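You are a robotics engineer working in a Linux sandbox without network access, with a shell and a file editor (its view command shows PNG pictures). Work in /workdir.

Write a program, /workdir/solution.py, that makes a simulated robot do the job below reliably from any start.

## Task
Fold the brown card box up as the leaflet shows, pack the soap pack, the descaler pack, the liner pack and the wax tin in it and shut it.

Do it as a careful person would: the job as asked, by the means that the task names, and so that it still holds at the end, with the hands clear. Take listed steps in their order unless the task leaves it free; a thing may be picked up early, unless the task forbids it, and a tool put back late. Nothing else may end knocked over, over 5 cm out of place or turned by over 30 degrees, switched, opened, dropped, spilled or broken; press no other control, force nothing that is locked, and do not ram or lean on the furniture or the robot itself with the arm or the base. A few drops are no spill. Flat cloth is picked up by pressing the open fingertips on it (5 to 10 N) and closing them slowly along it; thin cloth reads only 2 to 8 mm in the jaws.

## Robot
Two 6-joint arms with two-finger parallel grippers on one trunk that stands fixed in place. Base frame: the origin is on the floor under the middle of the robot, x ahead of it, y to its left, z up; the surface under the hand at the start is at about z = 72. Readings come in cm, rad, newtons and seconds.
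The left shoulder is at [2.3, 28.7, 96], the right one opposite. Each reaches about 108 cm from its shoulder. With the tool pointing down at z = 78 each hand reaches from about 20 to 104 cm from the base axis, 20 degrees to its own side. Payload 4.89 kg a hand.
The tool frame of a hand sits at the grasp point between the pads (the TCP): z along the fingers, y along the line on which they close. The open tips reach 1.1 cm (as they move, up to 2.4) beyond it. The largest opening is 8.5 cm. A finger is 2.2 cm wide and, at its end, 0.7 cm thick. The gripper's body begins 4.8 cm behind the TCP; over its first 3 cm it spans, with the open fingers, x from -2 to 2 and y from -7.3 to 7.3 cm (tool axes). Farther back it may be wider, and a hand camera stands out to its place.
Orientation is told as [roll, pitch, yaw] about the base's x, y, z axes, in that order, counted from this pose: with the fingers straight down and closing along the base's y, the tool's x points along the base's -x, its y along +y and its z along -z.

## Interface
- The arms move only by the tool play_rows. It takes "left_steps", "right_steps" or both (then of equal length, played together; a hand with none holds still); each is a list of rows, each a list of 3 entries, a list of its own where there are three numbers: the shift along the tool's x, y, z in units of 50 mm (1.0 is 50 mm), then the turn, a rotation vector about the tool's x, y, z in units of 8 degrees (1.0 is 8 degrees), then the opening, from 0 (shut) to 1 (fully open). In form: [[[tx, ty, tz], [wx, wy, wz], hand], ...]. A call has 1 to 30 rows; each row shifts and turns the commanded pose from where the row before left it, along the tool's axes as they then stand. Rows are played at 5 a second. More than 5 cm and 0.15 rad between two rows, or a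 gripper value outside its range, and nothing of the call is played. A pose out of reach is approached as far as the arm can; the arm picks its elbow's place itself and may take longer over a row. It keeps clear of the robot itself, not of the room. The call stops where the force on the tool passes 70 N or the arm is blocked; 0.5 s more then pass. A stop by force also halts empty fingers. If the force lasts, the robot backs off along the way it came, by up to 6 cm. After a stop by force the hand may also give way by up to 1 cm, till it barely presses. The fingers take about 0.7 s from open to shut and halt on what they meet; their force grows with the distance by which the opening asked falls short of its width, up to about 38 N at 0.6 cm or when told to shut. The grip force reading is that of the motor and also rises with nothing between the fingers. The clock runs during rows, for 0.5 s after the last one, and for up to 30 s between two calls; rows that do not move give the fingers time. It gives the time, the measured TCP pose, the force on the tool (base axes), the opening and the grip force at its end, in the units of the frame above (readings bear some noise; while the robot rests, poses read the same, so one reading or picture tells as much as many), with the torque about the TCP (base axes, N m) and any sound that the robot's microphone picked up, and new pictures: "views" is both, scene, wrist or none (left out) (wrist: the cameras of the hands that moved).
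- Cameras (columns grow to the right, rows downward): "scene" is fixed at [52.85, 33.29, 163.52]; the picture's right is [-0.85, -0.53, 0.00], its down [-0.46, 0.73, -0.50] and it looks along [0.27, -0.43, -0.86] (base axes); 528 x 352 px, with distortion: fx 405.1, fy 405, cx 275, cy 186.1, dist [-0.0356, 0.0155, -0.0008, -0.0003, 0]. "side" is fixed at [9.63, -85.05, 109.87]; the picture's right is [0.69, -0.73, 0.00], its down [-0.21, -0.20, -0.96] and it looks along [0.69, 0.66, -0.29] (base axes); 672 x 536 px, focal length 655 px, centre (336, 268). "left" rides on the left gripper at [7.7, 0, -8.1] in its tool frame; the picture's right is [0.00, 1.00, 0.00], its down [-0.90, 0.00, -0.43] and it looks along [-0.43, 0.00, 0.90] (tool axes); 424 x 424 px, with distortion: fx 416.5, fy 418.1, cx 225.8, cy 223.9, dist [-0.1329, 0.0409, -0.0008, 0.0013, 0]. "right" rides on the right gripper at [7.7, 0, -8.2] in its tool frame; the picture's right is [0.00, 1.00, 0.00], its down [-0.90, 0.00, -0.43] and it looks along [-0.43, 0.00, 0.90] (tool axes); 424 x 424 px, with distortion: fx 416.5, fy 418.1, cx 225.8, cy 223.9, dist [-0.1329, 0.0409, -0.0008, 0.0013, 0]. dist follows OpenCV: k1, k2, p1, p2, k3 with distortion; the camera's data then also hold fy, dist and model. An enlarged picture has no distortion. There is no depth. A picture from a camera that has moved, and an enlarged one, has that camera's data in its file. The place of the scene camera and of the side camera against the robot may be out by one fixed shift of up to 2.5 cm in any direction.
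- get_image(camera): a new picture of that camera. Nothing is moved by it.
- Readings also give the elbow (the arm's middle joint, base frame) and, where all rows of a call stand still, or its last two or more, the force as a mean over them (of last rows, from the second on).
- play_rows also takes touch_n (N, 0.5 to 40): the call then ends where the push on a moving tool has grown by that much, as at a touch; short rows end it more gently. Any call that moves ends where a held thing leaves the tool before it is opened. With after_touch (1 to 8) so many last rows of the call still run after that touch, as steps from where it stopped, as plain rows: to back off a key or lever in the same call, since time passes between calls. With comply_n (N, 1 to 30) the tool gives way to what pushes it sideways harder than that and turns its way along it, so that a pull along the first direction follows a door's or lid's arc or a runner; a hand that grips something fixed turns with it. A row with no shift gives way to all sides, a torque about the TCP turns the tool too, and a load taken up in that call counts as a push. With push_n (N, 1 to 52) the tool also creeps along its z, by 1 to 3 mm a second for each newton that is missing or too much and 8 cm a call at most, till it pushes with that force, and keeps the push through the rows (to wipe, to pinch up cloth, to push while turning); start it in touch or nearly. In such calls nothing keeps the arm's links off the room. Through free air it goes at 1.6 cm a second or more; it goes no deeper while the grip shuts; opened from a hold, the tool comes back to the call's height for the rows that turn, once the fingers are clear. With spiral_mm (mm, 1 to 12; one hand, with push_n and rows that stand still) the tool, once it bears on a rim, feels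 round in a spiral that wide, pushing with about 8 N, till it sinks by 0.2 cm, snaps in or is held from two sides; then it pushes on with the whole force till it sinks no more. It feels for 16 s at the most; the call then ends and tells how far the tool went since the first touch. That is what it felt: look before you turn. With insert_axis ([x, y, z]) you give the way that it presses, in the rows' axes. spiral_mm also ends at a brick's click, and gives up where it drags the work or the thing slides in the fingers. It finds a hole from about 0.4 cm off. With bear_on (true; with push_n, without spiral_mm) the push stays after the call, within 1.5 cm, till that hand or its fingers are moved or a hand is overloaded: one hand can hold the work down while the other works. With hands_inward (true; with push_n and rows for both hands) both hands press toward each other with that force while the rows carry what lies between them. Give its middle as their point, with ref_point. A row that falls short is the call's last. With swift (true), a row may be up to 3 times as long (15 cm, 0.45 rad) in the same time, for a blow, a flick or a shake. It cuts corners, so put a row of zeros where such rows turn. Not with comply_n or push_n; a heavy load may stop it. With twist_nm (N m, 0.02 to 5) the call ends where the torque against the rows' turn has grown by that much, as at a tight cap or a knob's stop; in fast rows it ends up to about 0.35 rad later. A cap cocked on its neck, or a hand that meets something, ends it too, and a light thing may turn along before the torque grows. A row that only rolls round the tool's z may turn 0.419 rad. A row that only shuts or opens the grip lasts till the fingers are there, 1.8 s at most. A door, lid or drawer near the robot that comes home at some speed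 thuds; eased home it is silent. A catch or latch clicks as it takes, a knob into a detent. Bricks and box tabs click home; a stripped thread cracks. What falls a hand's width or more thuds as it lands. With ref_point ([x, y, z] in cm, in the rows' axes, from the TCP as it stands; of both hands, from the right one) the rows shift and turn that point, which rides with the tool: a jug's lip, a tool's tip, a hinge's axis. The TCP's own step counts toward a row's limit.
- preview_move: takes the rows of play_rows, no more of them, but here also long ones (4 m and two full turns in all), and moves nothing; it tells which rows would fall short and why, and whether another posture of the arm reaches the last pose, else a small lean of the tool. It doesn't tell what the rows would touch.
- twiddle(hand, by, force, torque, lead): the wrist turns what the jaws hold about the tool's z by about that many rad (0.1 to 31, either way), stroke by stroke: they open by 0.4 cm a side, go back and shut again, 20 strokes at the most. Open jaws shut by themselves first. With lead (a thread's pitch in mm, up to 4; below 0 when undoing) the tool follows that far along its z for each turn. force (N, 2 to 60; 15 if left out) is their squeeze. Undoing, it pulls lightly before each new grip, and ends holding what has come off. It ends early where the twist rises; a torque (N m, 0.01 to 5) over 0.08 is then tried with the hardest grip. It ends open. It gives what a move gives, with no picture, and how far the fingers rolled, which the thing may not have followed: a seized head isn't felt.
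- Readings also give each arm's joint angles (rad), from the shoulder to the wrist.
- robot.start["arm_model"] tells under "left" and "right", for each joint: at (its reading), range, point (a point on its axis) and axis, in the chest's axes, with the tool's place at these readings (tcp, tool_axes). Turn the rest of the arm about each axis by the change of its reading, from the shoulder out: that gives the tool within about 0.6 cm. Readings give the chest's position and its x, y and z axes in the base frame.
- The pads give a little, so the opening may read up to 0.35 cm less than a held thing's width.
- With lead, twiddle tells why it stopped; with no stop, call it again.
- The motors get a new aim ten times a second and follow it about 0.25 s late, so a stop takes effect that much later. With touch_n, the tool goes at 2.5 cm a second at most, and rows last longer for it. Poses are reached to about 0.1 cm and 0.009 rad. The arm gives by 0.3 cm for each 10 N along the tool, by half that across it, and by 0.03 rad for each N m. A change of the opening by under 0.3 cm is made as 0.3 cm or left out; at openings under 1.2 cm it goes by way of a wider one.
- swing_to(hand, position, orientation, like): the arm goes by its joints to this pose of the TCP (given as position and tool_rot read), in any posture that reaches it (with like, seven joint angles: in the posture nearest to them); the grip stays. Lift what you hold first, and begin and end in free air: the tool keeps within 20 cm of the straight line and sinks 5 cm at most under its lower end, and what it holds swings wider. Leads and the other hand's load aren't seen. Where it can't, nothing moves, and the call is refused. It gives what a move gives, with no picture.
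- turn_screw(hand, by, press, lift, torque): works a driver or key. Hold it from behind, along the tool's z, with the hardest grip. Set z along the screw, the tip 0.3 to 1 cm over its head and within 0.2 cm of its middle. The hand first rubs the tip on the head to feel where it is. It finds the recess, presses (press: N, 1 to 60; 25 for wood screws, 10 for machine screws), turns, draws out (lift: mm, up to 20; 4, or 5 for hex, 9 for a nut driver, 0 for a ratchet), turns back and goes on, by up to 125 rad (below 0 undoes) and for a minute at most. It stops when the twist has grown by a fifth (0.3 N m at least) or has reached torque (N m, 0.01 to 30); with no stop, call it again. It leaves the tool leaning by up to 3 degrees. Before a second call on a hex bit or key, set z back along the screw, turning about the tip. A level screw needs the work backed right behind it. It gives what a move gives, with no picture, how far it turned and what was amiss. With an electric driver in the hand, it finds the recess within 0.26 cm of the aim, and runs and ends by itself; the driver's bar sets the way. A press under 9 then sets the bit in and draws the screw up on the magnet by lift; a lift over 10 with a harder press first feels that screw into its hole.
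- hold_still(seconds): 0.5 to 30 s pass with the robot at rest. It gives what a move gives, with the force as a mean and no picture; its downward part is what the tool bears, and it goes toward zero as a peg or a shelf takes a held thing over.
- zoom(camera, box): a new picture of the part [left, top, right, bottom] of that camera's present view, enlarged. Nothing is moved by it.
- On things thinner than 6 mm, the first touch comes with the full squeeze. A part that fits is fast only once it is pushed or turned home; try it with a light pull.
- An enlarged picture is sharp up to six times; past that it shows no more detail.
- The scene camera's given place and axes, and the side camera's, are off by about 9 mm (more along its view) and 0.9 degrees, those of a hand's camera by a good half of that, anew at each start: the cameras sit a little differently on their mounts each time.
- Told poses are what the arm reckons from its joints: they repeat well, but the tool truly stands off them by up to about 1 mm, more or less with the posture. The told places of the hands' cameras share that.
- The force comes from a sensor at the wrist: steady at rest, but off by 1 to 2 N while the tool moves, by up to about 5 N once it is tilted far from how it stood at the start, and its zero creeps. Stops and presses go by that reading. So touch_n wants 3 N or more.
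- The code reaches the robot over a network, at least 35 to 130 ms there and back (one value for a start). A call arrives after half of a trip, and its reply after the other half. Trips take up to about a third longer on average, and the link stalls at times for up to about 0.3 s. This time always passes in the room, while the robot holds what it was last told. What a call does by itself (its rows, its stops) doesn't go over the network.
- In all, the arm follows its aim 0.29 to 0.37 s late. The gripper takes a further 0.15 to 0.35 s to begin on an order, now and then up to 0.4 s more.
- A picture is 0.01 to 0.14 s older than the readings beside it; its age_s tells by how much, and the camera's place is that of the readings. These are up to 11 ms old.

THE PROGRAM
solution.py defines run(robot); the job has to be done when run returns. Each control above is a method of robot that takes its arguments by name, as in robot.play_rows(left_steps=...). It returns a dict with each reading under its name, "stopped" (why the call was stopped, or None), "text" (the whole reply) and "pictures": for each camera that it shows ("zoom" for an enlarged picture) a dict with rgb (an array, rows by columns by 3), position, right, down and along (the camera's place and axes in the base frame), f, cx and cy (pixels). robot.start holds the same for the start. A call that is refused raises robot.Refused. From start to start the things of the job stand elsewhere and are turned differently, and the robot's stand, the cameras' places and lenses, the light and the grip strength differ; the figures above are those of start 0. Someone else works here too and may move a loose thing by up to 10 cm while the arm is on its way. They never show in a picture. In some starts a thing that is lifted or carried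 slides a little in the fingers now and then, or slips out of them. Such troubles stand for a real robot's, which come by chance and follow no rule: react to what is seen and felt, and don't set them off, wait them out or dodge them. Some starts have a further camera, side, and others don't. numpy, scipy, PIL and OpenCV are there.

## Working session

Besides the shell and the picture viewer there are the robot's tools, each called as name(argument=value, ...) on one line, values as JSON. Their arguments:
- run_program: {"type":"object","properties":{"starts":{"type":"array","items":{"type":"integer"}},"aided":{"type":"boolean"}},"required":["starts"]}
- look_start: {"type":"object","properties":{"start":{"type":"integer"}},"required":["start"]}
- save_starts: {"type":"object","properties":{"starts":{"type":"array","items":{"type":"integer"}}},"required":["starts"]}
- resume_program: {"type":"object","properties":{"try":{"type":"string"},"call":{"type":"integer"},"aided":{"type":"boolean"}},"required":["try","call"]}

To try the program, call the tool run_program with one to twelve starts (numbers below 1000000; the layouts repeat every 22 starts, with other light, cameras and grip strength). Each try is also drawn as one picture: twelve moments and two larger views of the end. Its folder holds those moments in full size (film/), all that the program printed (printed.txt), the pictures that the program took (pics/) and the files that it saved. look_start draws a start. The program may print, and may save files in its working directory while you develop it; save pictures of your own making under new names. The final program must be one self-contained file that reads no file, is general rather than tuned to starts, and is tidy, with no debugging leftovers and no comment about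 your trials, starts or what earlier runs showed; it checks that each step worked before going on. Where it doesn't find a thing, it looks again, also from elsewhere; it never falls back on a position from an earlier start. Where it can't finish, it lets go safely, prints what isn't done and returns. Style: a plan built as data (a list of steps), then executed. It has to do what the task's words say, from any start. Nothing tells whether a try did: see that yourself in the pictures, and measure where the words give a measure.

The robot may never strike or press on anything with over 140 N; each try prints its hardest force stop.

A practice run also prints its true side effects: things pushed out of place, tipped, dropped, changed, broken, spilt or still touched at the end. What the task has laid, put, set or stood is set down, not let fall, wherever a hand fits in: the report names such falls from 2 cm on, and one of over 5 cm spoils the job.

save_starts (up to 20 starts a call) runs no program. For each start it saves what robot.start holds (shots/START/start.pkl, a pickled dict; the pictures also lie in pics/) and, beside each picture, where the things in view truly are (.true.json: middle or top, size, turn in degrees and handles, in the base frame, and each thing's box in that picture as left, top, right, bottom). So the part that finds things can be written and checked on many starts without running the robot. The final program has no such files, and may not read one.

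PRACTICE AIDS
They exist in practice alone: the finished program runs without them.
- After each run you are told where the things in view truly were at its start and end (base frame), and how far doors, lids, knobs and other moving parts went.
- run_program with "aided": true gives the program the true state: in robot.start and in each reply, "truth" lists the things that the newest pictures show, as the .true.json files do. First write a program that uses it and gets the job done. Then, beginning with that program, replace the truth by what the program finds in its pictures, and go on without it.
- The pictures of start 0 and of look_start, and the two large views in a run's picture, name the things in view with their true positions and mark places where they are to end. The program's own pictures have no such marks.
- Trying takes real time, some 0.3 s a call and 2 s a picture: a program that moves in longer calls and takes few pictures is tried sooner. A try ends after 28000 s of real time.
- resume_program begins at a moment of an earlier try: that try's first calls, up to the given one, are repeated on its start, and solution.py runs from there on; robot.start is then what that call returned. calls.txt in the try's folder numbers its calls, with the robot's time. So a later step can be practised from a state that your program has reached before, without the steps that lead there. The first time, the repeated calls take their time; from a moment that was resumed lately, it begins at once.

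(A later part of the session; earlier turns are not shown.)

```bash
cd /workdir; cat src/d_eyes.py src/f_work.py
```

```text
# ---------------------------------------------------------------- eyes

BROWN = vec(0.145, 0.20)   # the card's colour against the table's, as log(R/G) and log(G/B)
MOUNT_SPREAD = vec(0.4, 0.4, 0.4, 0.008, 0.008, 0.008)


def table_grid(step, height=0.0):
    x, y = np.meshgrid(np.arange(15, 125, step), np.arange(-85, 65, step), indexing="ij")
    return np.stack([x, y, np.full(x.shape, TABLE + height)], axis=-1)


def stamp(outlines, size):
    """A picture that is 1 within these convex outlines of (row, column) points."""
    picture = np.zeros(size, np.float32)
    for outline in outlines:
        cv2.fillConvexPoly(picture, cv2.convexHull(np.int32(outline[:, ::-1] * 16)), 1, shift=4)
    return picture


def brownness(colour):
    """0 on the table and 1 on the card; NaN on other colours."""
    along = colour[..., :2] @ BROWN / (BROWN @ BROWN)
    across = colour[..., :2] @ unit((BROWN[1], -BROWN[0]))
    return np.where((along > -0.4) & (along < 2.2) & (abs(across) < 0.1), along, np.nan)


def card_evidence(colour):
    """1 on the card, -1 on the table and 0 on other colours."""
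    return np.nan_to_num(np.clip(2 * brownness(colour) - 1, -1, 1))


def foreignness(profiles):
    """Along lines that start outside a thing: 0 on table and card, 1 on other colours and on white."""
    tint, light = profiles[..., :2], profiles[..., 2]
    along = np.clip(tint @ BROWN / (BROWN @ BROWN), -0.15, 1.4)
    coloured = np.linalg.norm(tint - along[..., None] * BROWN, axis=-1) / 0.15 - 0.3
    white = (light - light[:, :3].mean(axis=1, keepdims=True)) / 0.25 - 0.3
    return np.maximum.accumulate(np.clip(np.maximum(coloured, white), 0, 1), axis=1)


class View:
    """A picture of a hand's camera, as log(R/G), log(G/B) and log(G), with the fingers blanked out.
    Places in it are (x/z, y/z) in the camera's axes."""

    def __init__(self, hand, picture, pose):
        self.hand, self.picture = hand, picture
        self.position = vec(*picture["position"])
        self.axes = Rotation.from_matrix([picture[k] for k in ("right", "down", "along")]).as_matrix()
        light = np.log(cv2.GaussianBlur(np.float32(picture["rgb"]), (0, 0), 0.8) + 4)
        self.colour = np.dstack([light[..., :2] - light[..., 1:], light[..., 1]])
        for side in (1, -1):
            finger = [(x, side * (pose.gap / 2 + y), z) for x in (-1.6, 1.6)
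                      for z, wide in ((tip_reach(pose.gap) + 0.3, 1.8), (-3, 3)) for y in (-0.5, wide)]
            outline = self.pixels(self.project(finger @ pose.R.T + pose.p, np.zeros(6)))
            self.colour[stamp([outline.T], light.shape[:2]) > 0] = np.nan

    def project(self, points, mount):
        local = ((points - self.position) @ self.axes.T - mount[:3]) @ Rotation.from_rotvec(mount[3:]).as_matrix()
        return local[..., :2] / np.maximum(local[..., 2:], 1.0)

    def pixels(self, places):
        x, y = np.moveaxis(np.clip(places, -1, 1), -1, 0)
        k1, k2, p1, p2, k3 = self.picture["dist"]
        r2 = x * x + y * y
        scale = 1 + r2 * (k1 + r2 * (k2 + r2 * k3))
        column = self.picture["cx"] + self.picture["f"] * (x * scale + 2 * p1 * x * y + p2 * (r2 + 2 * x * x))
        row = self.picture["cy"] + self.picture["fy"] * (y * scale + p1 * (r2 + 2 * y * y) + 2 * p2 * x * y)
        return np.array([row, column]) - 0.5

    def sample(self, places):
        """The colour at these places; NaN outside the picture."""
        pixels = self.pixels(places)
        return np.stack([ndimage.map_coordinates(self.colour[..., k], pixels, order=1, cval=np.nan)
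                         for k in range(3)], axis=-1)


Marks = namedtuple("Marks", "start end share normal found asked")


class Eyes:
    """Fits outlines of convex parts to the pictures of the hands' cameras."""

    def __init__(self):
        self.mount = {hand: np.zeros(6) for hand in HANDS}
        self.table = {}

    def learn_table(self, views):
        """The commonest colour in each camera's pictures is the table's."""
        for hand in {view.hand for view in views}:
            tints = np.concatenate([v.colour[::3, ::3, :2].reshape(-1, 2) for v in views if v.hand == hand])
            edges = np.arange(-0.3, 0.7, 0.01)
            counts = ndimage.gaussian_filter(np.histogram2d(*tints.T, bins=[edges, edges])[0], 2)
            self.table[hand] = vec(*edges[list(np.unravel_index(counts.argmax(), counts.shape))] + 0.005, 0)

    def colour_at(self, view, points):
        return view.sample(view.project(points, self.mount[view.hand])) - self.table[view.hand]

    def marks(self, view, parts, beside, signal, window):
        """Points along the parts' common outline, clear of the parts `beside` them,
        and where the picture shows the outline near each point."""
        own, parts = sum(map(len, parts)), [*parts, *beside]
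        corners = view.project(np.concatenate(parts), self.mount[view.hand])
        pixel, reach = 1 / view.picture["f"], window / view.picture["f"]
        firsts = np.cumsum([0] + [len(part) for part in parts])
        hulls = [a + cv2.convexHull(np.float32(corners[a:b] / pixel), returnPoints=False)[:, 0]
                 for a, b in zip(firsts, firsts[1:])]
        start, end = np.concatenate(hulls), np.concatenate([np.roll(hull, -1) for hull in hulls])
        along = corners[end] - corners[start]
        length = np.linalg.norm(along, axis=1) + 1e-9
        normals = along[:, ::-1] * (1, -1) / length[:, None]
        offsets = np.sum(normals * corners[start], axis=1)
        hull_starts = np.cumsum([0] + [len(hull) for hull in hulls[:-1]])

        def covered(places):
            return (np.maximum.reduceat(places @ normals.T - offsets, hull_starts, axis=-1) < 0).any(axis=-1)

        counts = np.minimum(np.round(length / (4 * pixel)), 80).astype(int) * (start < own)
        edge = np.repeat(np.arange(len(start)), counts)
        share = np.concatenate([(np.arange(n) + 0.5) / max(n, 1) for n in counts])[:, None]
        solid = np.concatenate(parts)
        place = view.project(solid[start[edge]] * (1 - share) + solid[end[edge]] * share, self.mount[view.hand])
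        normal = normals[edge]
        keep = covered(place - reach * normal) & (abs(place) < 0.6).all(axis=1)
        for out in (0.3 * pixel, reach / 2, reach):
            keep &= ~covered(place + out * normal)
        edge, share, place, normal = edge[keep], share[keep], place[keep], normal[keep]
        steps = np.linspace(reach, -reach, 4 * window + 1)
        colour = view.sample(place[:, None] + steps[:, None] * normal[:, None]) - self.table[view.hand]
        level, seen = signal(colour), np.isfinite(colour).all(axis=(1, 2))
        outer, inner = level[:, :3].mean(axis=1), level[:, -3:].mean(axis=1)
        good = seen & (inner > 0.6) & (outer < 0.4) & (inner - outer > 0.5)
        filled = (level[good] - (inner + outer)[good, None] / 2) * 2 / (inner - outer)[good, None] + 0.5
        shift = (np.clip(np.nan_to_num(filled, nan=1), 0, 1).mean(axis=1) - 0.5) * len(steps) * (steps[0] - steps[1])
        return Marks(start[edge[good]], end[edge[good]], share[good], normal[good],
                     place[good] + shift[:, None] * normal[good], seen.sum())

    def fit(self, shape, state, spread, views, signal, windows=(16, 8, 5, 4), calibrate=(), beside=()):
        """Adjust the entries of `state` named in `spread`, and the mounts of the hands in `calibrate`,
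        till the shape's outline lies on the pictures. Gives the new state and the share that fits."""
        names, guess = list(spread), vec(*(state[name] for name in spread))
        scale = np.concatenate([list(spread.values())] + [MOUNT_SPREAD] * len(calibrate))

        def unpack(x):
            values = x * scale
            mounts = {**self.mount, **dict(zip(calibrate, values[len(names):].reshape(-1, 6)))}
            return {**state, **dict(zip(names, guess + values[:len(names)]))}, mounts

        def errors(x, marks):
            trial, mounts = unpack(x)
            solid, pixels = np.concatenate(shape(trial)), []
            for view, m in zip(views, marks):
                place = view.project(solid[m.start] * (1 - m.share) + solid[m.end] * m.share, mounts[view.hand])
                pixels.append(np.sum((place - m.found) * m.normal, axis=1) * view.picture["f"])
            return np.concatenate(pixels + [x])

        x = np.concatenate([np.zeros(len(names))] + [self.mount[hand] / MOUNT_SPREAD for hand in calibrate])
        for window in windows:
            marks = [self.marks(view, shape(unpack(x)[0]), beside, signal, window) for view in views]
            x = least_squares(errors, x, args=(marks,), loss="cauchy", f_scale=window / 4, max_nfev=12).x
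            self.mount = unpack(x)[1]
        close = np.sum(abs(errors(x, marks)[:-len(x)]) < 2)
        return unpack(x)[0], close / max(sum(m.asked for m in marks), 20)

    def search_box(self, state, views):
        """The place on the whole table where the box's footprint matches best."""
        grid = table_grid(1.0)
        seen = np.float32(np.clip(sum(card_evidence(self.colour_at(view, grid)) for view in views), -1, 1))
        found = []
        for yaw in range(-180, 180, 3):
            parts = box_parts({**state, "x": 37, "y": 37, "yaw": yaw})
            score = cv2.filter2D(seen, -1, stamp([p[:, :2] for p in parts], (75, 75)), borderType=cv2.BORDER_CONSTANT)
            found.append((score.max(), *grid.reshape(-1, 3)[score.argmax(), :2], yaw))
        return {**state, **dict(zip(("x", "y", "yaw"), max(found)[1:]))}

    def search_angle(self, state, name, angles, views):
        """Which of these angles of a crease matches the pictures best; in doubt, the one it has."""
        places = (np.stack(np.mgrid[:424, :424], axis=-1) - 212) / 400
        seen = [card_evidence(view.sample(places) - self.table[view.hand]) for view in views]

        def match(angle):
            parts = box_parts({**state, name: angle})
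            shapes = ([view.project(p, self.mount[view.hand]) * 400 + 212 for p in parts] for view in views)
            return sum(np.sum(s * stamp(shape, s.shape)) for s, shape in zip(seen, shapes)) - 3 * abs(angle - state[name])

        return max([state[name], *angles], key=match)

    def fit_item(self, item, place, views, beside, windows, **spread):
        spread = dict(x=1.2, y=1.2, **spread) if item.round else dict(x=1.2, y=1.2, yaw=12, **spread)
        return self.fit(item.parts, place, spread, views, foreignness, windows, beside=beside)

    def find_item(self, item, views, beside):
        """The item's place, on the table or else on top of another item; or None."""
        for floor in (0.0, 2.0):
            grid, tried, found = table_grid(0.4, floor + item.size[2] - 0.5), [], []
            for view in views:
                tint = np.nan_to_num(self.colour_at(view, grid)[..., :2])
                coloured = tint @ unit(item.tint) > np.maximum(0.45, 0.93 * np.linalg.norm(tint, axis=-1))
                labels = ndimage.label(coloured, np.ones((3, 3)))[0]
                areas = np.bincount(labels.ravel()) * 0.4 ** 2
                for label in np.flatnonzero((areas > 3) & (areas < 55)):
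                    middle, sides, yaw = cv2.minAreaRect(np.float32(grid[labels == label][:, :2]))
                    borne = not floor or any(np.hypot(*(part.mean(axis=0)[:2] - middle)) < 6 for part in beside)
                    if borne and all(np.hypot(*np.subtract(middle, other)) > 0.6 for other in tried):
                        tried.append(middle)
                        guess = place_at(middle, yaw + 90 * (sides[1] > sides[0]), floor)
                        found.append(self.fit_item(item, guess, views, beside, (11, 8, 6, 5)))
            place, share = max(found, key=lambda result: result[1], default=(None, 0))
            if share > 0.55:
                return place
        return None


class Room:
    """Where the table begins, and how far each place over it lies from things that are not the job's.
    A place is free if bare table is seen through it in any picture."""

    LAYER = 5.0

    def __init__(self, eyes, views, own_parts):
        grid = table_grid(1.0)
        self.corner = grid[0, 0, :2]
        bare = [self.bare_table(eyes.colour_at(view, grid)) for view in views]
        own = stamp([part[:, :2] - self.corner for part in own_parts], grid.shape[:2]) > 0
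        free = np.any(bare, axis=0) | ndimage.binary_dilation(own, iterations=3)
        ahead = abs(grid[0, :, 1] + 18) < 28
        first = 1 + np.max(np.flatnonzero(free[:55, ahead].mean(axis=1) < 0.75), initial=0)
        self.edge = grid[first, 0, 0] - 1.3
        free[5:first + 2] = True
        labels = ndimage.label(~free)[0]
        free |= (np.bincount(labels.ravel()) < 7)[labels]
        layers = [ndimage.distance_transform_edt(free)]
        for height in self.LAYER * np.arange(1, 6):
            for view, seen in zip(views, bare):
                eye = view.position - UP * TABLE
                behind = eye + (grid - UP * TABLE - eye) * eye[2] / (eye[2] - height)
                free |= ndimage.map_coordinates(seen, np.moveaxis(behind[..., :2] - self.corner, -1, 0), order=0)
            layers.append(ndimage.distance_transform_edt(free))
        self.distance = np.array(layers + [np.full(free.shape, 50.0)])

    @staticmethod
    def bare_table(colour):
        """The wide, even stretches of the table's colour."""
        level = colour[..., :2] @ BROWN / (BROWN @ BROWN)
        even = (abs(level) < 0.5) & (abs(colour[..., :2] @ unit((BROWN[1], -BROWN[0]))) < 0.08)
        for axis in (0, 1):
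            even &= abs(np.diff(colour[..., 2], axis=axis, prepend=np.nan)) < 0.15
            even &= abs(np.diff(level, axis=axis, prepend=np.nan)) < 0.25
        labels, count = ndimage.label(ndimage.binary_opening(even, np.ones((2, 2))))
        wide = [k for k in range(1, count + 1) if np.sum(labels == k) > 200 and np.median(level[labels == k]) > -0.25]
        return np.isin(labels, wide)

    def clearance(self, points):
        x, y, z = np.moveaxis(np.asarray(points) - (*self.corner, TABLE), -1, 0)
        return ndimage.map_coordinates(self.distance, [z // self.LAYER, x, y], order=1, mode="nearest")


# ---------------------------------------------------------------- looking, holding and carrying

SCAN = ((50, 22, 32, -12), (60, 0, 32, -12), (60, 0, -5, -56), (50, 22, -5, -56))   # x, tilt and each hand's y
PARK = {"left": Pose(vec(42, 40, TABLE + 40), DOWN), "right": Pose(vec(42, -52, TABLE + 40), DOWN)}
PLACE = dict(x=1.5, y=1.5, yaw=4)
MAIN_CREASES = [name for name in PANELS if not name.endswith(("base", "top", "tab", "ear"))]
STIFFNESS = 21.0   # the push for each cm by which a hand is told to go into a thing
SQUEEZE = 0.3
CLOSE_UP, FAR_OFF = (24, 14, 8, 6), (8, 5, 4)   # how many pixels from its expected place an item's outline is sought


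def near(a, b, length, angle=180):
    return np.linalg.norm((a.origin - b.origin)[:2]) < length and abs(wrap(a.yaw - b.yaw)) <= angle


class Work:
    """What is known of the things, and the ways to look at them, hold them and carry them."""

    def __init__(self, robot):
        self.arms, self.eyes = Arms(robot), Eyes()
        self.box = dict.fromkeys(PANELS, 0.0)
        self.places, self.packed = {}, []
        self.layout = self.home = self.load = None

    @property
    def frame(self):
        return frame_of(self.box)

    @property
    def at_home(self):
        return self.home is not None and near(self.frame, self.home, 3, 10) and self.layout.spare_reach(self.frame) > 0.3

    @property
    def loose(self):
        return {item: place for item, place in self.places.items() if item not in self.packed and not self.inside(item)}

    def inside(self, item):
        """Whether the item lies within the box's walls and under their rim."""
        u, v, z = self.frame.to_local(item.parts(self.places[item])[0]).T
        return self.box["front wall"] > 80 and max(abs(u).max(), abs(v - 0.3).max()) < 8.4 and z.max() < WALL

    def beside(self, item):
        return [other.parts(place)[0] for other, place in self.places.items() if other != item]

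    def obstacles(self, item):
        return cloud(box_parts(self.box) + self.beside(item))

    def look(self, *hands):
        return [View(hand, self.arms.call("get_image", camera=hand)["pictures"][hand], self.arms.pose(hand))
                for hand in hands]

    def scan(self):
        """Pictures of the whole table."""
        views = []
        for x, tilt, *ys in SCAN:
            axes = tool_axes((-1, 0), (1, 0), tilt)
            self.arms.travel({hand: Pose(vec(x, y, TABLE + 48), axes, OPEN) for hand, y in zip(HANDS, ys)})
            views += self.look(*HANDS)
        return views

    def circle(self, hand):
        """Pictures of the box from three sides; they tell how the hand's camera sits on its mount."""
        middle, views = self.frame.to_world(MIDDLE), []
        for offset in (-100, 0, 100):
            way = yawed(heading(self.arms.reach[hand].shoulder - middle) + offset)[:, 0]
            pose = self.arms.nearest(hand, Pose(middle + 12 * way + 40 * UP, tool_axes(way), OPEN))
            self.arms.travel({hand: pose, other(hand): PARK[other(hand)]})
            views += self.look(hand)
        return views

    def lookout(self, hand, clear_of=None):
        """A pose from which the hand sees the box, out of the way of the other hand at `clear_of`."""
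        outward = vec(0, 1 if hand == "left" else -1, 0)
        pose = Pose(self.frame.to_world(MIDDLE) + (-14, 0, 45) + 14 * outward, DOWN, OPEN)
        if self.at_home:
            pose = self.frame.tip(*WATCH[hand], OPEN)
        for length in range(0, 30, 4):
            tried = self.arms.nearest(hand, pose._replace(p=pose.p + length * outward))
            if not clear_of or min(room_between(self.arms.reach[hand].balls(tried), self.arms.reach[other(hand)].balls(q))
                                   for q in (clear_of, self.arms.above(other(hand), clear_of))) > 4:
                break
        return tried

    def track(self, views, expected, calibrate=()):
        """Follow the box's place in these pictures, and the creases that are `expected` to have come
        to new angles. Tells whether the box was seen."""
        state = {**self.box, **expected}
        for search in (False, True):
            if search:
                state = self.eyes.search_box(state, views)
            state, _ = self.eyes.fit(box_parts, state, PLACE, views, brownness, (16, 8))
            for name in expected:
                state[name] = self.eyes.search_angle(state, name, range(-60, 121, 12), views)
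            bent = {name: 6 for name in PANELS if name in expected or abs(state[name]) > 3}
            state, share = self.eyes.fit(box_parts, state, {**PLACE, **bent}, views, brownness, (10, 6, 4), calibrate)
            if share > 0.5:
                self.box.update({name: state[name] for name in (*PLACE, *expected)})
                return True
        return False

    def watch(self, expected=(), **poses):
        """Take the hands off the box and look at it; if it isn't there, look over the whole table."""
        self.arms.travel({hand: poses.get(hand) or self.lookout(hand) for hand in HANDS})
        views, expected = self.look(*HANDS), dict(expected)
        require(self.track(views, expected) or self.track(views := self.scan(), expected), "the box is not seen")
        return views

    def review(self):
        """Look anew at the box's creases and at all the loose things."""
        self.watch({name: self.box[name] for name in MAIN_CREASES})
        unpacked = [item for item in ITEMS if item not in self.packed]
        views = self.scan() if unpacked else []
        for item in unpacked:
            self.places[item] = self.eyes.find_item(item, views, self.beside(item)) or self.places[item]

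    def confirm(self, hand):
        """Make sure that the box still lies where it was last seen."""
        state, share = self.eyes.fit(box_parts, self.box, PLACE, self.look(hand), brownness, (12, 6))
        require(share > 0.3 and near(frame_of(state), self.frame, 0.8, 3), "the box has moved")

    def hold(self, hand, point, axes, force, lookout=None):
        """Press a shut hand down on this point of the box, while the other hand looks on."""
        touch = self.frame.tip(point + UP * (1.1 * abs(axes[2, 0]) + 0.65 * abs(axes[2, 1])), axes)
        self.arms.travel({hand: raised(touch, 1.2), other(hand): lookout or self.lookout(other(hand), touch)})
        self.confirm(other(hand))
        depth = 0.85 * force / STIFFNESS
        for _ in range(4):
            self.arms.go(hand, raised(touch, -depth), STILL, step=0.4)
            lack = force - self.arms.force(hand)[2]
            if abs(lack) < 4:
                return
            depth += lack / STIFFNESS
        raise Trouble("the hand does not come to bear on the box")

    def locate(self, item, hand):
        """Find an item again: from above where it was, else all over the table."""
        origin, beside = frame_of(self.places[item]).origin, self.beside(item)
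        way = unit((self.arms.reach[hand].shoulder - origin) * (1, 1, 0))
        pose = self.arms.nearest(hand, Pose(origin + 11 * way + 32 * UP, tool_axes(way), OPEN))
        self.arms.travel({hand: pose, other(hand): PARK[other(hand)]})
        place = self.eyes.find_item(item, self.look(hand), beside) or self.eyes.find_item(item, self.scan(), beside)
        require(place, f"the {item.name} is not seen")
        self.places[item] = place

    def holding(self):
        grip = self.load[1]
        return self.arms.gap(grip.hand) > grip.width - SQUEEZE + 0.11

    def take(self, item, choose):
        """Grip an item as `choose` tells for its place, after a look from close above.
        Tells whether there was such a grip."""
        for _ in range(4):
            place, grip = self.places[item], choose()
            if not grip:
                return False
            hand = grip.hand
            self.arms.travel({hand: grip_pose(place, grip, WIDE, 4), other(hand): PARK[other(hand)]})
            seen, share = self.eyes.fit_item(item, place, self.look(hand), self.beside(item), CLOSE_UP)
            if share > 0.5 and near(frame_of(seen), frame_of(place), 1.5, 15):
                break
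            self.locate(item, hand)
        else:
            raise Trouble(f"the {item.name} does not lie where it was seen")
        self.places[item] = seen
        touched = self.arms.go(hand, *(grip_pose(seen, grip, WIDE, z) for z in (3, 0)), touch_n=6, step=0.5)
        require(not touched, f"the fingers met something beside the {item.name}")
        self.load = item, grip
        self.arms.go(hand, Pose(gap=grip.width + 0.6, rows=4), Pose(gap=grip.width - SQUEEZE, rows=6))
        require(self.holding(), f"the fingers have missed the {item.name}")
        return True

    def carry(self, grip, places):
        self.arms.go(grip.hand, *(grip_pose(place, grip, -SQUEEZE) for place in places), STILL, carrying=True, step=3.2)
        self.arms.settle(grip.hand)

    def put(self, goal, boxed=False):
        """Carry the held item low to the goal and set it down. Before that, or before the box's wall,
        see how it sits in the fingers and that the box is still there."""
        item, grip = self.load
        route = self.layout.route(item, grip, self.places[item], goal, self.obstacles(item))
        pause = max((k for k, place in enumerate(route) if place["z"] < 4 and not near(frame_of(place), self.frame, SIDE)),
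                    default=0)
        self.carry(grip, route[:pause + 1])
        if boxed:
            watcher = other(grip.hand)
            self.arms.travel({watcher: self.lookout(watcher, self.arms.aim[grip.hand])})
            self.confirm(watcher)
            self.arms.travel({watcher: PARK[watcher]})
        seen, share = self.eyes.fit_item(item, route[pause], self.look(grip.hand), self.beside(item), CLOSE_UP, z=0.3)
        require(share > 0.4 and self.holding(), f"the {item.name} is not in the fingers")
        grip = grip._replace(offset=frame_of(route[pause]).to_local(frame_of(seen).origin) * (-1, -1, 0))
        self.carry(grip, route[pause:] + [{**goal, "z": min(route[-1]["z"], 3.4)}])
        self.arms.go(grip.hand, grip_pose(goal, grip, -SQUEEZE, -0.4), touch_n=4, step=0.4, carrying=True)
        borne = self.arms.pose(grip.hand).p[2] - grip_pose(goal, grip, 0).p[2] > 1.2
        self.places[item] = {**goal, "z": goal["z"] + 2 * borne}
        self.let_go()

    def let_go(self):
        """Open the fingers a little on the item that was set down, and rise from it."""
        (_, grip), self.load = self.load, None
        aim = self.arms.aim[grip.hand]._replace(gap=grip.width + 0.6)
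        self.arms.go(grip.hand, aim._replace(rows=6), raised(aim, 3)._replace(rows=3), raised(aim, 7))

    def withdraw(self):
        """After trouble: set down what is carried, open what pinches, and draw both hands back."""
        arms = self.arms
        if self.load:
            hand = self.load[1].hand
            aim = arms.aim[hand]
            if self.holding():
                arms.go(hand, raised(aim, TABLE + 0.3 + tip_reach(aim.gap) - aim.p[2]), touch_n=4, step=0.4)
            return self.let_go()
        for hand in HANDS:
            aim, now = arms.aim[hand], arms.pose(hand)
            if now.p[2] < TABLE + 18:
                gap = min(now.gap + 4, OPEN) if 0.15 < now.gap < 4.5 else aim.gap
                eased = now._replace(R=aim.R, gap=gap, rows=6)
                arms.go(hand, eased, Pose(eased.p - 7 * aim.R[:, 2]), step=1.5)
```

```bash
cd /workdir; cat src/g_steps.py
```

```text
# ---------------------------------------------------------------- steps: getting ready

def survey(work):
    views = work.scan()
    work.eyes.learn_table(views[2:6])
    work.box = work.eyes.search_box(work.box, views)
    work.box, share = work.eyes.fit(box_parts, work.box, PLACE, views, brownness, calibrate=HANDS)
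    require(share > 0.4, "the box is not seen")
    work.box, share = work.eyes.fit(box_parts, work.box, PLACE, views + work.circle("right"), brownness, calibrate=HANDS)
    require(share > 0.5, "the box is not seen")
    for item in ITEMS:
        place = work.eyes.find_item(item, views, work.beside(item))
        require(place, f"the {item.name} is not seen")
        work.places[item] = place
    own = box_parts(work.box) + [item.parts(place)[0] for item, place in work.places.items()]
    work.layout = Layout(work.arms.reach, Room(work.eyes, views, own))
    work.home = work.layout.work_place(work.frame, work.places)


def grips_on(work, item):
    return [grip for _, grip in work.layout.grips(item, work.places[item], work.obstacles(item))]


def packing_grip(work, item):
    """The best upright grip across the item's width, or None."""
    return next((g for g in grips_on(work, item) if g.axes[2, 2] < -0.999 and g.width == item.size[1]), None)


def set_aside(work, item, keep_off):
    """Move an item to a free place away from the points `keep_off`, if a hand can."""
    def spot(grip):
        obstacles = work.obstacles(item)
        return work.layout.spare_spot(work.places[item], grip, np.concatenate([keep_off, obstacles]), obstacles)

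    if work.take(item, lambda: next((grip for grip in grips_on(work, item)[:4] if spot(grip)), None)):
        grip = work.load[1]
        work.put(spot(grip) or work.places[item])
        work.locate(item, grip.hand)


def clear_way(work, frames, room=2.0):
    """Move the items that lie where the box will pass, or where the fingers will work on it."""
    keep_off = np.concatenate([frame.to_world(BLANK) for frame in frames]
                              + [frame.to_world(FINGER_ROOM) for frame in (frames[0], frames[-1])])
    for item in in_the_way(work.loose, keep_off, room):
        set_aside(work, item, keep_off)


def drag_nearer(work):
    """Draw the flat box by a fingertip to where both hands can raise a side."""
    goal = work.layout.drag(work.frame, work.loose)
    shift = goal.origin - work.frame.origin
    clear_way(work, [Frame(*(work.frame.origin + k * shift)[:2], goal.yaw) for k in np.linspace(0, 1, 6)] + [work.home])
    middle = work.frame.to_world(MIDDLE)
    hand = min(HANDS, key=lambda h: np.linalg.norm(work.arms.reach[h].shoulder - middle))
    way = work.frame.axes.T @ (work.arms.reach[hand].shoulder - middle)
    work.hold(hand, vec(*MIDDLE) + UP * CARD, tool_axes(way, way, 20), 12)
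    work.arms.go(hand, Pose(work.arms.aim[hand].p + shift), STILL, step=0.6)
    work.watch()


def make_handle(work, lift):
    """Raise a side where the box lies, so that a hand can take the box by it."""
    name, way = NAMED[lift.side] + " side", (lift.side, 0)
    finger = edge_finger(work.frame, way, 0, lift.camera)
    lookout = work.arms.above(lift.pusher, finger(14.5, 1))
    work.hold(lift.holder, (-4 * lift.side, 0, CARD), lift.axes, 42, lookout)
    raise_edge(work, lift.pusher, finger, way, SIDE, 5.1, work.box[name])
    work.arms.go(lift.pusher, finger(13, 1), finger(11.3, 2), *arc(finger, SIDE, 4, 90, 110), STILL, step=0.6)
    work.arms.go(lift.pusher, finger(12, 4), finger(13, 10), step=1.5)
    work.watch({name: 57})
    require(work.box[name] > 40, f"the {name} has not come up")


def slide_home(work, side, slide):
    """Pinch a raised side and slide the box by it. A side that leans out shoves the box as it is let go."""
    arms, hand, name = work.arms, slide.hand, NAMED[side] + " side"
    leaning = work.box[name] < 72
    gap, height, shove = (8, 1.8, 1.3) if leaning else (4, 3.0, 0)
    ready = handle_pose(work.frame, side, slide.camera, gap, 7)
    arms.travel({hand: ready, other(hand): work.lookout(other(hand), ready)})
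    work.confirm(other(hand))
    arms.go(other(hand), PARK[other(hand)], step=4.0)
    touched = arms.go(hand, handle_pose(work.frame, side, slide.camera, gap, height), touch_n=6, step=0.5)
    require(not touched, "the fingers met something at the side")
    arms.go(hand, *(Pose(gap=narrower, rows=2) for narrower in range(gap - 2, -1, -2)), Pose(rows=5))
    require(0.1 < arms.gap(hand) < 0.8, "the side is not in the fingers")
    path = slide.path[:-1] + [Frame(*work.home.to_world((side * shove, 0, 0))[:2], work.home.yaw)]
    arms.go(hand, *(handle_pose(frame, side, slide.camera, 0, height) for frame in path), STILL, carrying=True)
    arms.go(hand, Pose(gap=gap - 1, rows=6), raised(arms.aim[hand], 7)._replace(gap=gap - 1))
    work.box.update(x=work.home.origin[0], y=work.home.origin[1], yaw=work.home.yaw)
    work.watch({name: work.box[name]})


def fetch_box(work):
    """Bring the box to the work place, unless it is there."""
    for _ in range(6):
        if work.at_home:
            return clear_way(work, [work.frame], 0.8)
        handles = [side for side, name in NAMED.items() if work.box[name + " side"] > 40]
        lifts = {side: lift for side in NAMED if not handles and (lift := work.layout.lift(work.frame, side))}
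        plan = work.layout.slide(work.frame, work.home, work.loose, handles or lifts)
        if not plan:
            drag_nearer(work)
            continue
        side, slide = plan
        clear_way(work, [work.frame] + slide.path)
        if handles:
            slide_home(work, side, slide)
        else:
            make_handle(work, lifts[side])
    raise Trouble("the box does not come to the work place")


def size_up(work):
    """Bring the left hand's camera into agreement with the right one's."""
    require(work.track(work.watch() + work.circle("left"), {}, calibrate=["left"]), "the box is not seen")


# ---------------------------------------------------------------- steps: folding

def edge_finger(frame, way, across, camera):
    """Poses (distance out, height) of a shut, upright hand with a pad's back toward a panel that points along `way`."""
    way, axes = vec(*way, 0), tool_axes(camera)
    offset = (0, -0.65 * np.sign(axes[:, 1] @ way), 0)
    return lambda out, z, rows=1: frame.tip(abs(way[[1, 0, 2]]) * across + way * out + UP * z, axes, 0, offset, rows)


def arc(finger, crease, radius, first, last, rise=0.15):
    angles = np.linspace(first, last, 1 + int(np.ceil((last - first) / 10)))
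    return [finger(crease + radius * cos(a), rise + radius * sin(a)) for a in angles]


def raise_edge(work, hand, finger, way, crease, length, angle):
    """Press a fingertip against a panel's edge, carry the edge up along its arc, and get behind the panel."""
    arms, holder, edge = work.arms, other(hand), crease + length
    out, held = work.frame.axes @ vec(*way, 0), arms.aim[holder]
    arms.travel({hand: finger(edge + 1, 1)})
    if angle > 45:
        return
    depth, brace = 0.8, 0.4
    if angle < 12:
        # A push from the shoulder's side digs the fingertip into the table; one from the far side lifts it.
        far = out @ unit((arms.aim[hand].p - arms.reach[hand].shoulder) * (1, 1, 0))
        arms.go(hand, *(finger(edge + away, -0.02 - 0.12 * far) for away in (0.8, -0.2)), step=0.4)
        for _ in range(4):
            arms.move({hand: [finger(edge - 0.1 - depth, -0.28 - 0.14 * far, 3), STILL],
                       holder: [Pose(held.p + brace * out)]}, step=0.4)
            lack = 22 - arms.force(hand) @ out
            if -7 < lack < 2.5:
                break
            depth, brace = depth + lack / 36, brace + lack / 50
        require(lack < 8, "the finger does not catch the panel's edge")
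    way_up = [finger(crease + (length - 0.1) * cos(a) - depth * (cos(a) + sin(a) / 4),
                     length * sin(a) - 0.8 * (sin(a) - cos(a) / 4) * min(1, a / 15))
              for a in range(5, 66, 5) if a > angle - 8]
    arms.move({hand: way_up, holder: [Pose()] * (len(way_up) - 5) + [held]}, step=0.6)
    arms.go(hand, finger(crease + 0.6 * length, length + 0.4), finger(edge + 0.8, length - 1), finger(edge + 0.8, 1), step=1.2)


def raise_side(work, side):
    """Card springs back, so the side is bent over far inward."""
    name, finger = NAMED[side] + " side", edge_finger(work.frame, (side, 0), -3, BACK)
    work.hold("left", (-4 * side, -3, CARD), tool_axes(FRONT, FRONT, 32), 42)
    raise_edge(work, "right", finger, (side, 0), SIDE, 5.1, work.box[name])
    work.arms.go("right", finger(13, 1), finger(11.3, 2), *arc(finger, SIDE, 4, 90, 140),
                 finger(4.7, 2), finger(4.6, 1.1), STILL, step=0.6)
    work.arms.go("right", finger(5.5, 3), finger(10, 5.5), finger(12, 12), step=1.5)
    work.watch({name: 83, NAMED[side] + " back ear": -35, NAMED[side] + " front ear": -35})
    require(work.box[name] > 72, f"the {name} does not stand")


def turn_ears(work, end, first, last):
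    """Sweep a finger round each corner at this end, from the angle `first` to `last`."""
    holder, hand, way = ("left", "right", BACK) if end == "back" else ("right", "left", FRONT)
    away = (0, -way[1])
    work.hold(holder, (0, -3 if end == "back" else 11, CARD), tool_axes(away, away, 25), 22)
    for side in NAMED:
        def finger(angle, z=2.2):
            return work.frame.tip((side * (SIDE - 4.2 * sin(angle)), way[1] * (8.02 + 4.2 * cos(angle)), z), tool_axes(way))

        work.arms.travel({hand: finger(first)})
        work.arms.go(hand, *map(finger, np.linspace(first, last, 15)), STILL, step=1.2)
        work.arms.go(hand, *map(finger, np.linspace(last - 15, 45, 5)), finger(45, 12), step=2)
    names = [f"{name} {end} ear" for name in NAMED.values()]
    work.watch(dict.fromkeys(names, 75 if last < 150 else 93))
    require(all(work.box[name] > 50 for name in names), f"the {end} ears have not turned in")


def crease_inner_wall(work):
    """Fold the inner wall back onto the front wall, so that it stays bent."""
    arms, finger = work.arms, edge_finger(work.frame, FRONT, 0, RIGHT)
    work.hold("right", (0, 5, CARD), tool_axes(BACK, BACK, 25), 42)
    raise_edge(work, "left", finger, FRONT, 13.7, 4.9, work.box["inner wall"])
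    arms.go("left", finger(18, 1), finger(16.4, 1.9), finger(13.85, 3.2), *arc(finger, 13.5, 3.25, 90, 160, 0.5), STILL, step=0.6)
    arms.go("left", finger(10.5, 3), finger(12.5, 6.5), finger(16.5, 9), step=1.5)
    work.watch({"inner wall": 79})
    require(work.box["inner wall"] > 60, "the inner wall has not come up")


def roll_front_wall(work):
    """Scoop the front wall up with one finger and curl the inner wall over the ears with the other;
    then the other hand presses the wall's top till the tabs click into their slots."""
    arms, frame = work.arms, work.frame

    def jaws(v, z, tilt, gap=OPEN, rows=1):
        return frame.tip((0, v, z), tool_axes(RIGHT, FRONT, tilt), gap, (0, gap / 2, 0), rows)

    def curled(angle):
        half, low = 45 + angle / 2, 3 - angle / 90
        span = vec(0.15 + 0.65 * sin(half) + 3 * cos(angle) + 0.15 * sin(angle),
                   5.05 - low + 0.65 * cos(half) - 3 * sin(angle) + 0.15 * cos(angle))
        return jaws(-8.8, low, heading(span), np.linalg.norm(span), 2)

    def clamp(u, z, tilt, gap, rows=1):
        return frame.tip((u, -8.1, z), tool_axes(RIGHT, RIGHT, tilt))._replace(gap=gap, rows=rows)

    def thumb(z, v=-7.3):
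        return frame.tip((-4, v, z + 0.22), tool_axes(BACK, LEFT, 20))

    work.hold("right", (0, 5, CARD), tool_axes(BACK, BACK, 25), 42)
    arms.travel({"left": jaws(-16.3, 1.2, 35)})
    scoop = [jaws(-SIDE - WALL * cos(a), 0.3 + 4.4 * sin(a) - a / 50, 35 + a / 4) for a in (10, 20, 35)]
    held = arms.pose("right").p
    arms.go("left", jaws(-15, 0.4, 35), jaws(-13.4, 0.4, 35), *scoop, jaws(-10.3, 2.6, 48), STILL, step=0.4)
    frame = Frame(*(frame.origin + arms.pose("right").p - held)[:2], frame.yaw)   # the scoop may have shoved the box
    arms.go("left", *(jaws(-8.6, 3.2, 54, gap) for gap in np.arange(OPEN, 4.4, -0.5)), STILL, step=0.4)
    for first in (0, 30, 60):
        arms.go("left", *(curled(first + angle) for angle in (7.5, 15, 22.5, 30)), STILL)
    arms.go("left", jaws(-8.7, 2, 0, 0.95, 6)._replace(gap=0), STILL)
    require(0.6 < arms.gap("left") < 1.4, "the inner wall is not folded against the front wall")
    arms.go("left", clamp(0, 2.2, 0, 1.4, 5), clamp(3, 1.2, 20, 1.4), step=0.6)
    arms.go("right", raised(arms.aim["right"], 10), thumb(9, 2), thumb(8), thumb(6.4), STILL)
    arms.settle("right")
    arms.move({"right": [thumb(4.9), STILL], "left": [Pose(gap=0.9)]}, step=0.3)
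    for z in np.arange(4.5, 1.5, -0.35):
        if arms.clicks < TABS and np.linalg.norm(arms.force("right")) < 54:
            arms.go("right", thumb(z), STILL)
    for gap in (1.5, 0) * 4:
        if arms.clicks < TABS:
            arms.go("left", Pose(gap=gap, rows=6))
    arms.go("right", thumb(9), thumb(12, 5))
    arms.go("left", clamp(3, 1.8, 20, 7, 8), clamp(3, 12, 20, 7))
    require(arms.clicks >= TABS, "the tabs have not clicked into their slots")
    work.box.update({"wall top": 84, "inner wall": 95, "left front ear": 90, "right front ear": 90})
    work.watch({"front wall": 90, "left side": 89, "right side": 89})
    require(work.box["front wall"] > 80, "the front wall does not stand")


def fold_wing(work, side):
    """Fold the wing right over onto the lid and keep it there a moment, so that it stays upright."""
    arms, name, finger = work.arms, NAMED[side] + " wing", edge_finger(work.frame, (side, 0), WING, BACK)
    work.hold("left", (-4 * side, WING, CARD), tool_axes((-side, 0), FRONT, 34), 42)
    raise_edge(work, "right", finger, (side, 0), 8.05, 4.1, work.box[name])
    arms.go("right", finger(11.7, 1), finger(10.5, 1.6), finger(8.4, 2.75), *arc(finger, 8.05, 2.75, 100, 165, 0.4), step=0.6)
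    arms.go("right", finger(5.3, -0.4), Pose(rows=20), step=0.3)
    arms.go("right", finger(5.3, 2), finger(7, 5.5), finger(9, 12), step=1.5)
    work.watch({name: 100})
    require(work.box[name] > 85, f"the {name} does not stand")


def fold_flap(work):
    """Bend the flap no farther than upright: it is to spring against the front wall and so keep the lid shut."""
    finger = edge_finger(work.frame, BACK, 0, RIGHT)
    work.hold("left", (0, 17, CARD), tool_axes(FRONT, FRONT, 25), 42)
    raise_edge(work, "right", finger, BACK, 29.1, 4, work.box["flap"])
    work.arms.go("right", finger(32.7, 1), finger(31.5, 1.6), finger(29.45, 2.7), STILL, step=0.6)
    work.arms.go("right", finger(33.1, 2.7), finger(34, 12), step=1.5)
    work.watch({"flap": 47})
    require(work.box["flap"] > 35, "the flap has not come up")


# ---------------------------------------------------------------- steps: packing and shutting

def pack(work, item):
    """Take an item with an upright hand and set it on its spot in the box."""
    spot = work.frame.to_world((*item.spot, 0))
    astray = np.linalg.norm((frame_of(work.places[item]).origin - spot)[:2]) > 1
    if not work.inside(item) or (astray and packing_grip(work, item)):
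        if not packing_grip(work, item):
            set_aside(work, item, work.frame.to_world(FINGER_ROOM))
        require(work.take(item, lambda: packing_grip(work, item)), f"no hand reaches the {item.name}")
        grip = work.load[1]
        goals = [place_at(spot, work.frame.yaw + item.grip_yaw + half - heading(grip.axes[:, 1]), CARD) for half in (0, 180)]
        rolls = [abs(work.arms.reach[grip.hand].posture(*grip_pose(goal, grip, 0)[:2])[2]) for goal in goals]
        work.put(goals[np.argmin(rolls)], boxed=True)
        seen, share = work.eyes.fit_item(item, work.places[item], work.watch(), work.beside(item), FAR_OFF)
        require(share > 0.4, f"the {item.name} is not seen on its spot")
        work.places[item] = seen
        require(work.inside(item), f"the {item.name} does not lie in the box")
    work.packed.append(item)


def lid_point(wall, lid, along, outward=0.0):
    """A point on the lid's middle line, for these angles of the back wall and of the lid."""
    slope = wall + lid
    return vec(0, SIDE + WALL * cos(wall) + along * cos(slope) + outward * sin(slope),
               CARD / 2 + WALL * sin(wall) + along * sin(slope) - outward * cos(slope))


def hold_corner(work):
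    work.hold("left", (8.2, -7.6, 5.1), tool_axes(FRONT, (1, -0.6), 30), 20)


def lift_lid(work):
    """Lift the lid by a wing, so that it stays off the table and a finger gets under it."""
    arms, frame, angle = work.arms, work.frame, np.clip(work.box["right wing"], 90, 100)
    up = vec(cos(angle), 0, sin(angle))
    axes = turn((0, 1, 0), 90 - angle) @ tool_axes(FRONT, BACK, 30)

    def pinch(wall, gap, back=0.0, rows=1):
        swing = turn((1, 0, 0), wall)
        point = vec(0, SIDE, CARD / 2) + swing @ (vec(8.05, 16.1, 0) + 1.9 * up - back * axes[:, 2])
        return frame.tip(point, swing @ axes)._replace(gap=gap, rows=rows)

    hold_corner(work)
    arms.travel({"right": pinch(0, 4, 6)})
    arms.go("right", pinch(0, 4), pinch(0, 0, rows=8))
    require(0.1 < arms.gap("right") < 0.8, "the wing is not in the fingers")
    arms.go("right", *(pinch(wall, 0) for wall in range(5, 61, 5)), Pose(rows=8), carrying=True)
    arms.go("right", *(pinch(wall, 0) for wall in range(55, 29, -5)), pinch(30, 4, rows=5), pinch(30, 4, 8))
    work.watch({"back wall": 20})
    require(work.box["back wall"] > 9, "the lid has not come up")


def shut_lid(work):
    """One hand pushes the lid over; the other bends the flap in and guides it behind the front wall."""
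    arms, frame, axes = work.arms, work.frame, tool_axes(FRONT, BACK, 48)

    def pusher(wall, lid, along=7.0, off=0.0, rows=1):
        outward = vec(0, sin(wall + lid), -cos(wall + lid))
        return frame.tip(lid_point(wall, lid, along, CARD / 2 + 1.1 * abs(axes[:, 0] @ outward) + off), axes, rows=rows)

    def guide(v, z, rows=1):
        return frame.tip((0, v, z), tool_axes(FRONT), 0, (-1.1, 0, 0), rows)

    def flap_edge(flap, lid=68):
        slope = 90 + lid + flap
        return (lid_point(90, lid, LID) + (0, 4 * cos(slope) + 0.15 * sin(slope), 4 * sin(slope) - 0.15 * cos(slope) - 1))[1:]

    hold_corner(work)
    arms.travel({"right": frame.tip((0, 35, 1.4), axes)})
    arms.go("right", frame.tip((0, 26, 1.4), axes))
    arms.go("right", *(pusher(wall, 0, min(13, 17.8 - 0.12 * wall)) for wall in range(20, 91, 5)),
            *(pusher(90, lid) for lid in (*range(5, 66, 5), 68)), STILL, step=1.5)
    require(np.linalg.norm(arms.force("right")) < 8, "the wings do not enter the box")
    lifted = raised(arms.aim["left"], 2.8)
    arms.go("left", lifted, Pose(lifted.p + frame.axes @ (3, -6, 3)), guide(-13, 12), guide(-11.5, 8), STILL)
    arms.settle("left")
    arms.go("left", *(guide(*flap_edge(flap)) for flap in (*range(50, 101, 5), 103)), STILL, step=0.4)
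    arms.go("left", guide(-7.1, 5.6), guide(-7.1, 4.4, 3), STILL, step=0.4)
    arms.go("right", *(pusher(90, lid, rows=4) for lid in (72, 76, 80)), STILL)
    arms.go("left", guide(-7.1, 5.8, 2), guide(-9, 6, 3), guide(-13, 9), step=1)
    arms.go("right", *(pusher(90, lid, rows=4) for lid in (85, 90, 95)), STILL)
    arms.go("right", pusher(90, 90, off=3), pusher(90, 90, off=12), step=1.5)
    work.box["flap"] = 86
    work.watch({"back wall": 88, "lid": 93}, right=frame.tip((0, 27, 24), tool_axes(BACK, BACK, 28), OPEN))
    require(work.box["back wall"] + work.box["lid"] > 176, "the lid does not stay shut")


def stand_back(work):
    work.arms.travel(PARK)


# ---------------------------------------------------------------- the plan

Step = namedtuple("Step", "title action arguments", defaults=((),))
PLAN = [
    Step("find the box and the four things", survey),
    Step("bring the box to where both hands reach it", fetch_box),
    Step("size the box up with both hands' cameras", size_up),
    *(Step(f"raise the {name} side", raise_side, (side,)) for side, name in NAMED.items()),
    Step("turn the back ears in", turn_ears, ("back", -85, 128)),
    Step("turn the front ears in", turn_ears, ("front", -85, 128)),
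    Step("crease the inner wall", crease_inner_wall),
    Step("raise the front wall and lock it over the ears", roll_front_wall),
    Step("square the back ears", turn_ears, ("back", 35, 168)),
    *(Step(f"fold the lid's {name} wing up", fold_wing, (side,)) for side, name in NAMED.items()),
    Step("fold the lid's flap up", fold_flap),
    *(Step(f"pack the {item.name}", pack, (item,)) for item in ITEMS),
    Step("lift the lid", lift_lid),
    Step("shut the lid", shut_lid),
    Step("take the hands away", stand_back),
]
TRIES = 4


def carry_out(work, step):
    """Try a step; after trouble, let go, look at everything again and try once more."""
    for attempt in range(TRIES):
        try:
            if attempt and work.home:
                work.review()
                fetch_box(work)
            step.action(work, *step.arguments)
            return True
        except Trouble as trouble:
            print(f"{step.title}: {trouble}")
            try:
                work.withdraw()
            except Trouble as further:
                print(f"drawing back: {further}")
    return False


def run(robot):
    work = Work(robot)
    for index, step in enumerate(PLAN):
        if not carry_out(work, step):
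            print("Not done:", "; ".join(left.title for left in PLAN[index:]))
            return
    print("The box is folded, packed and shut.")
```

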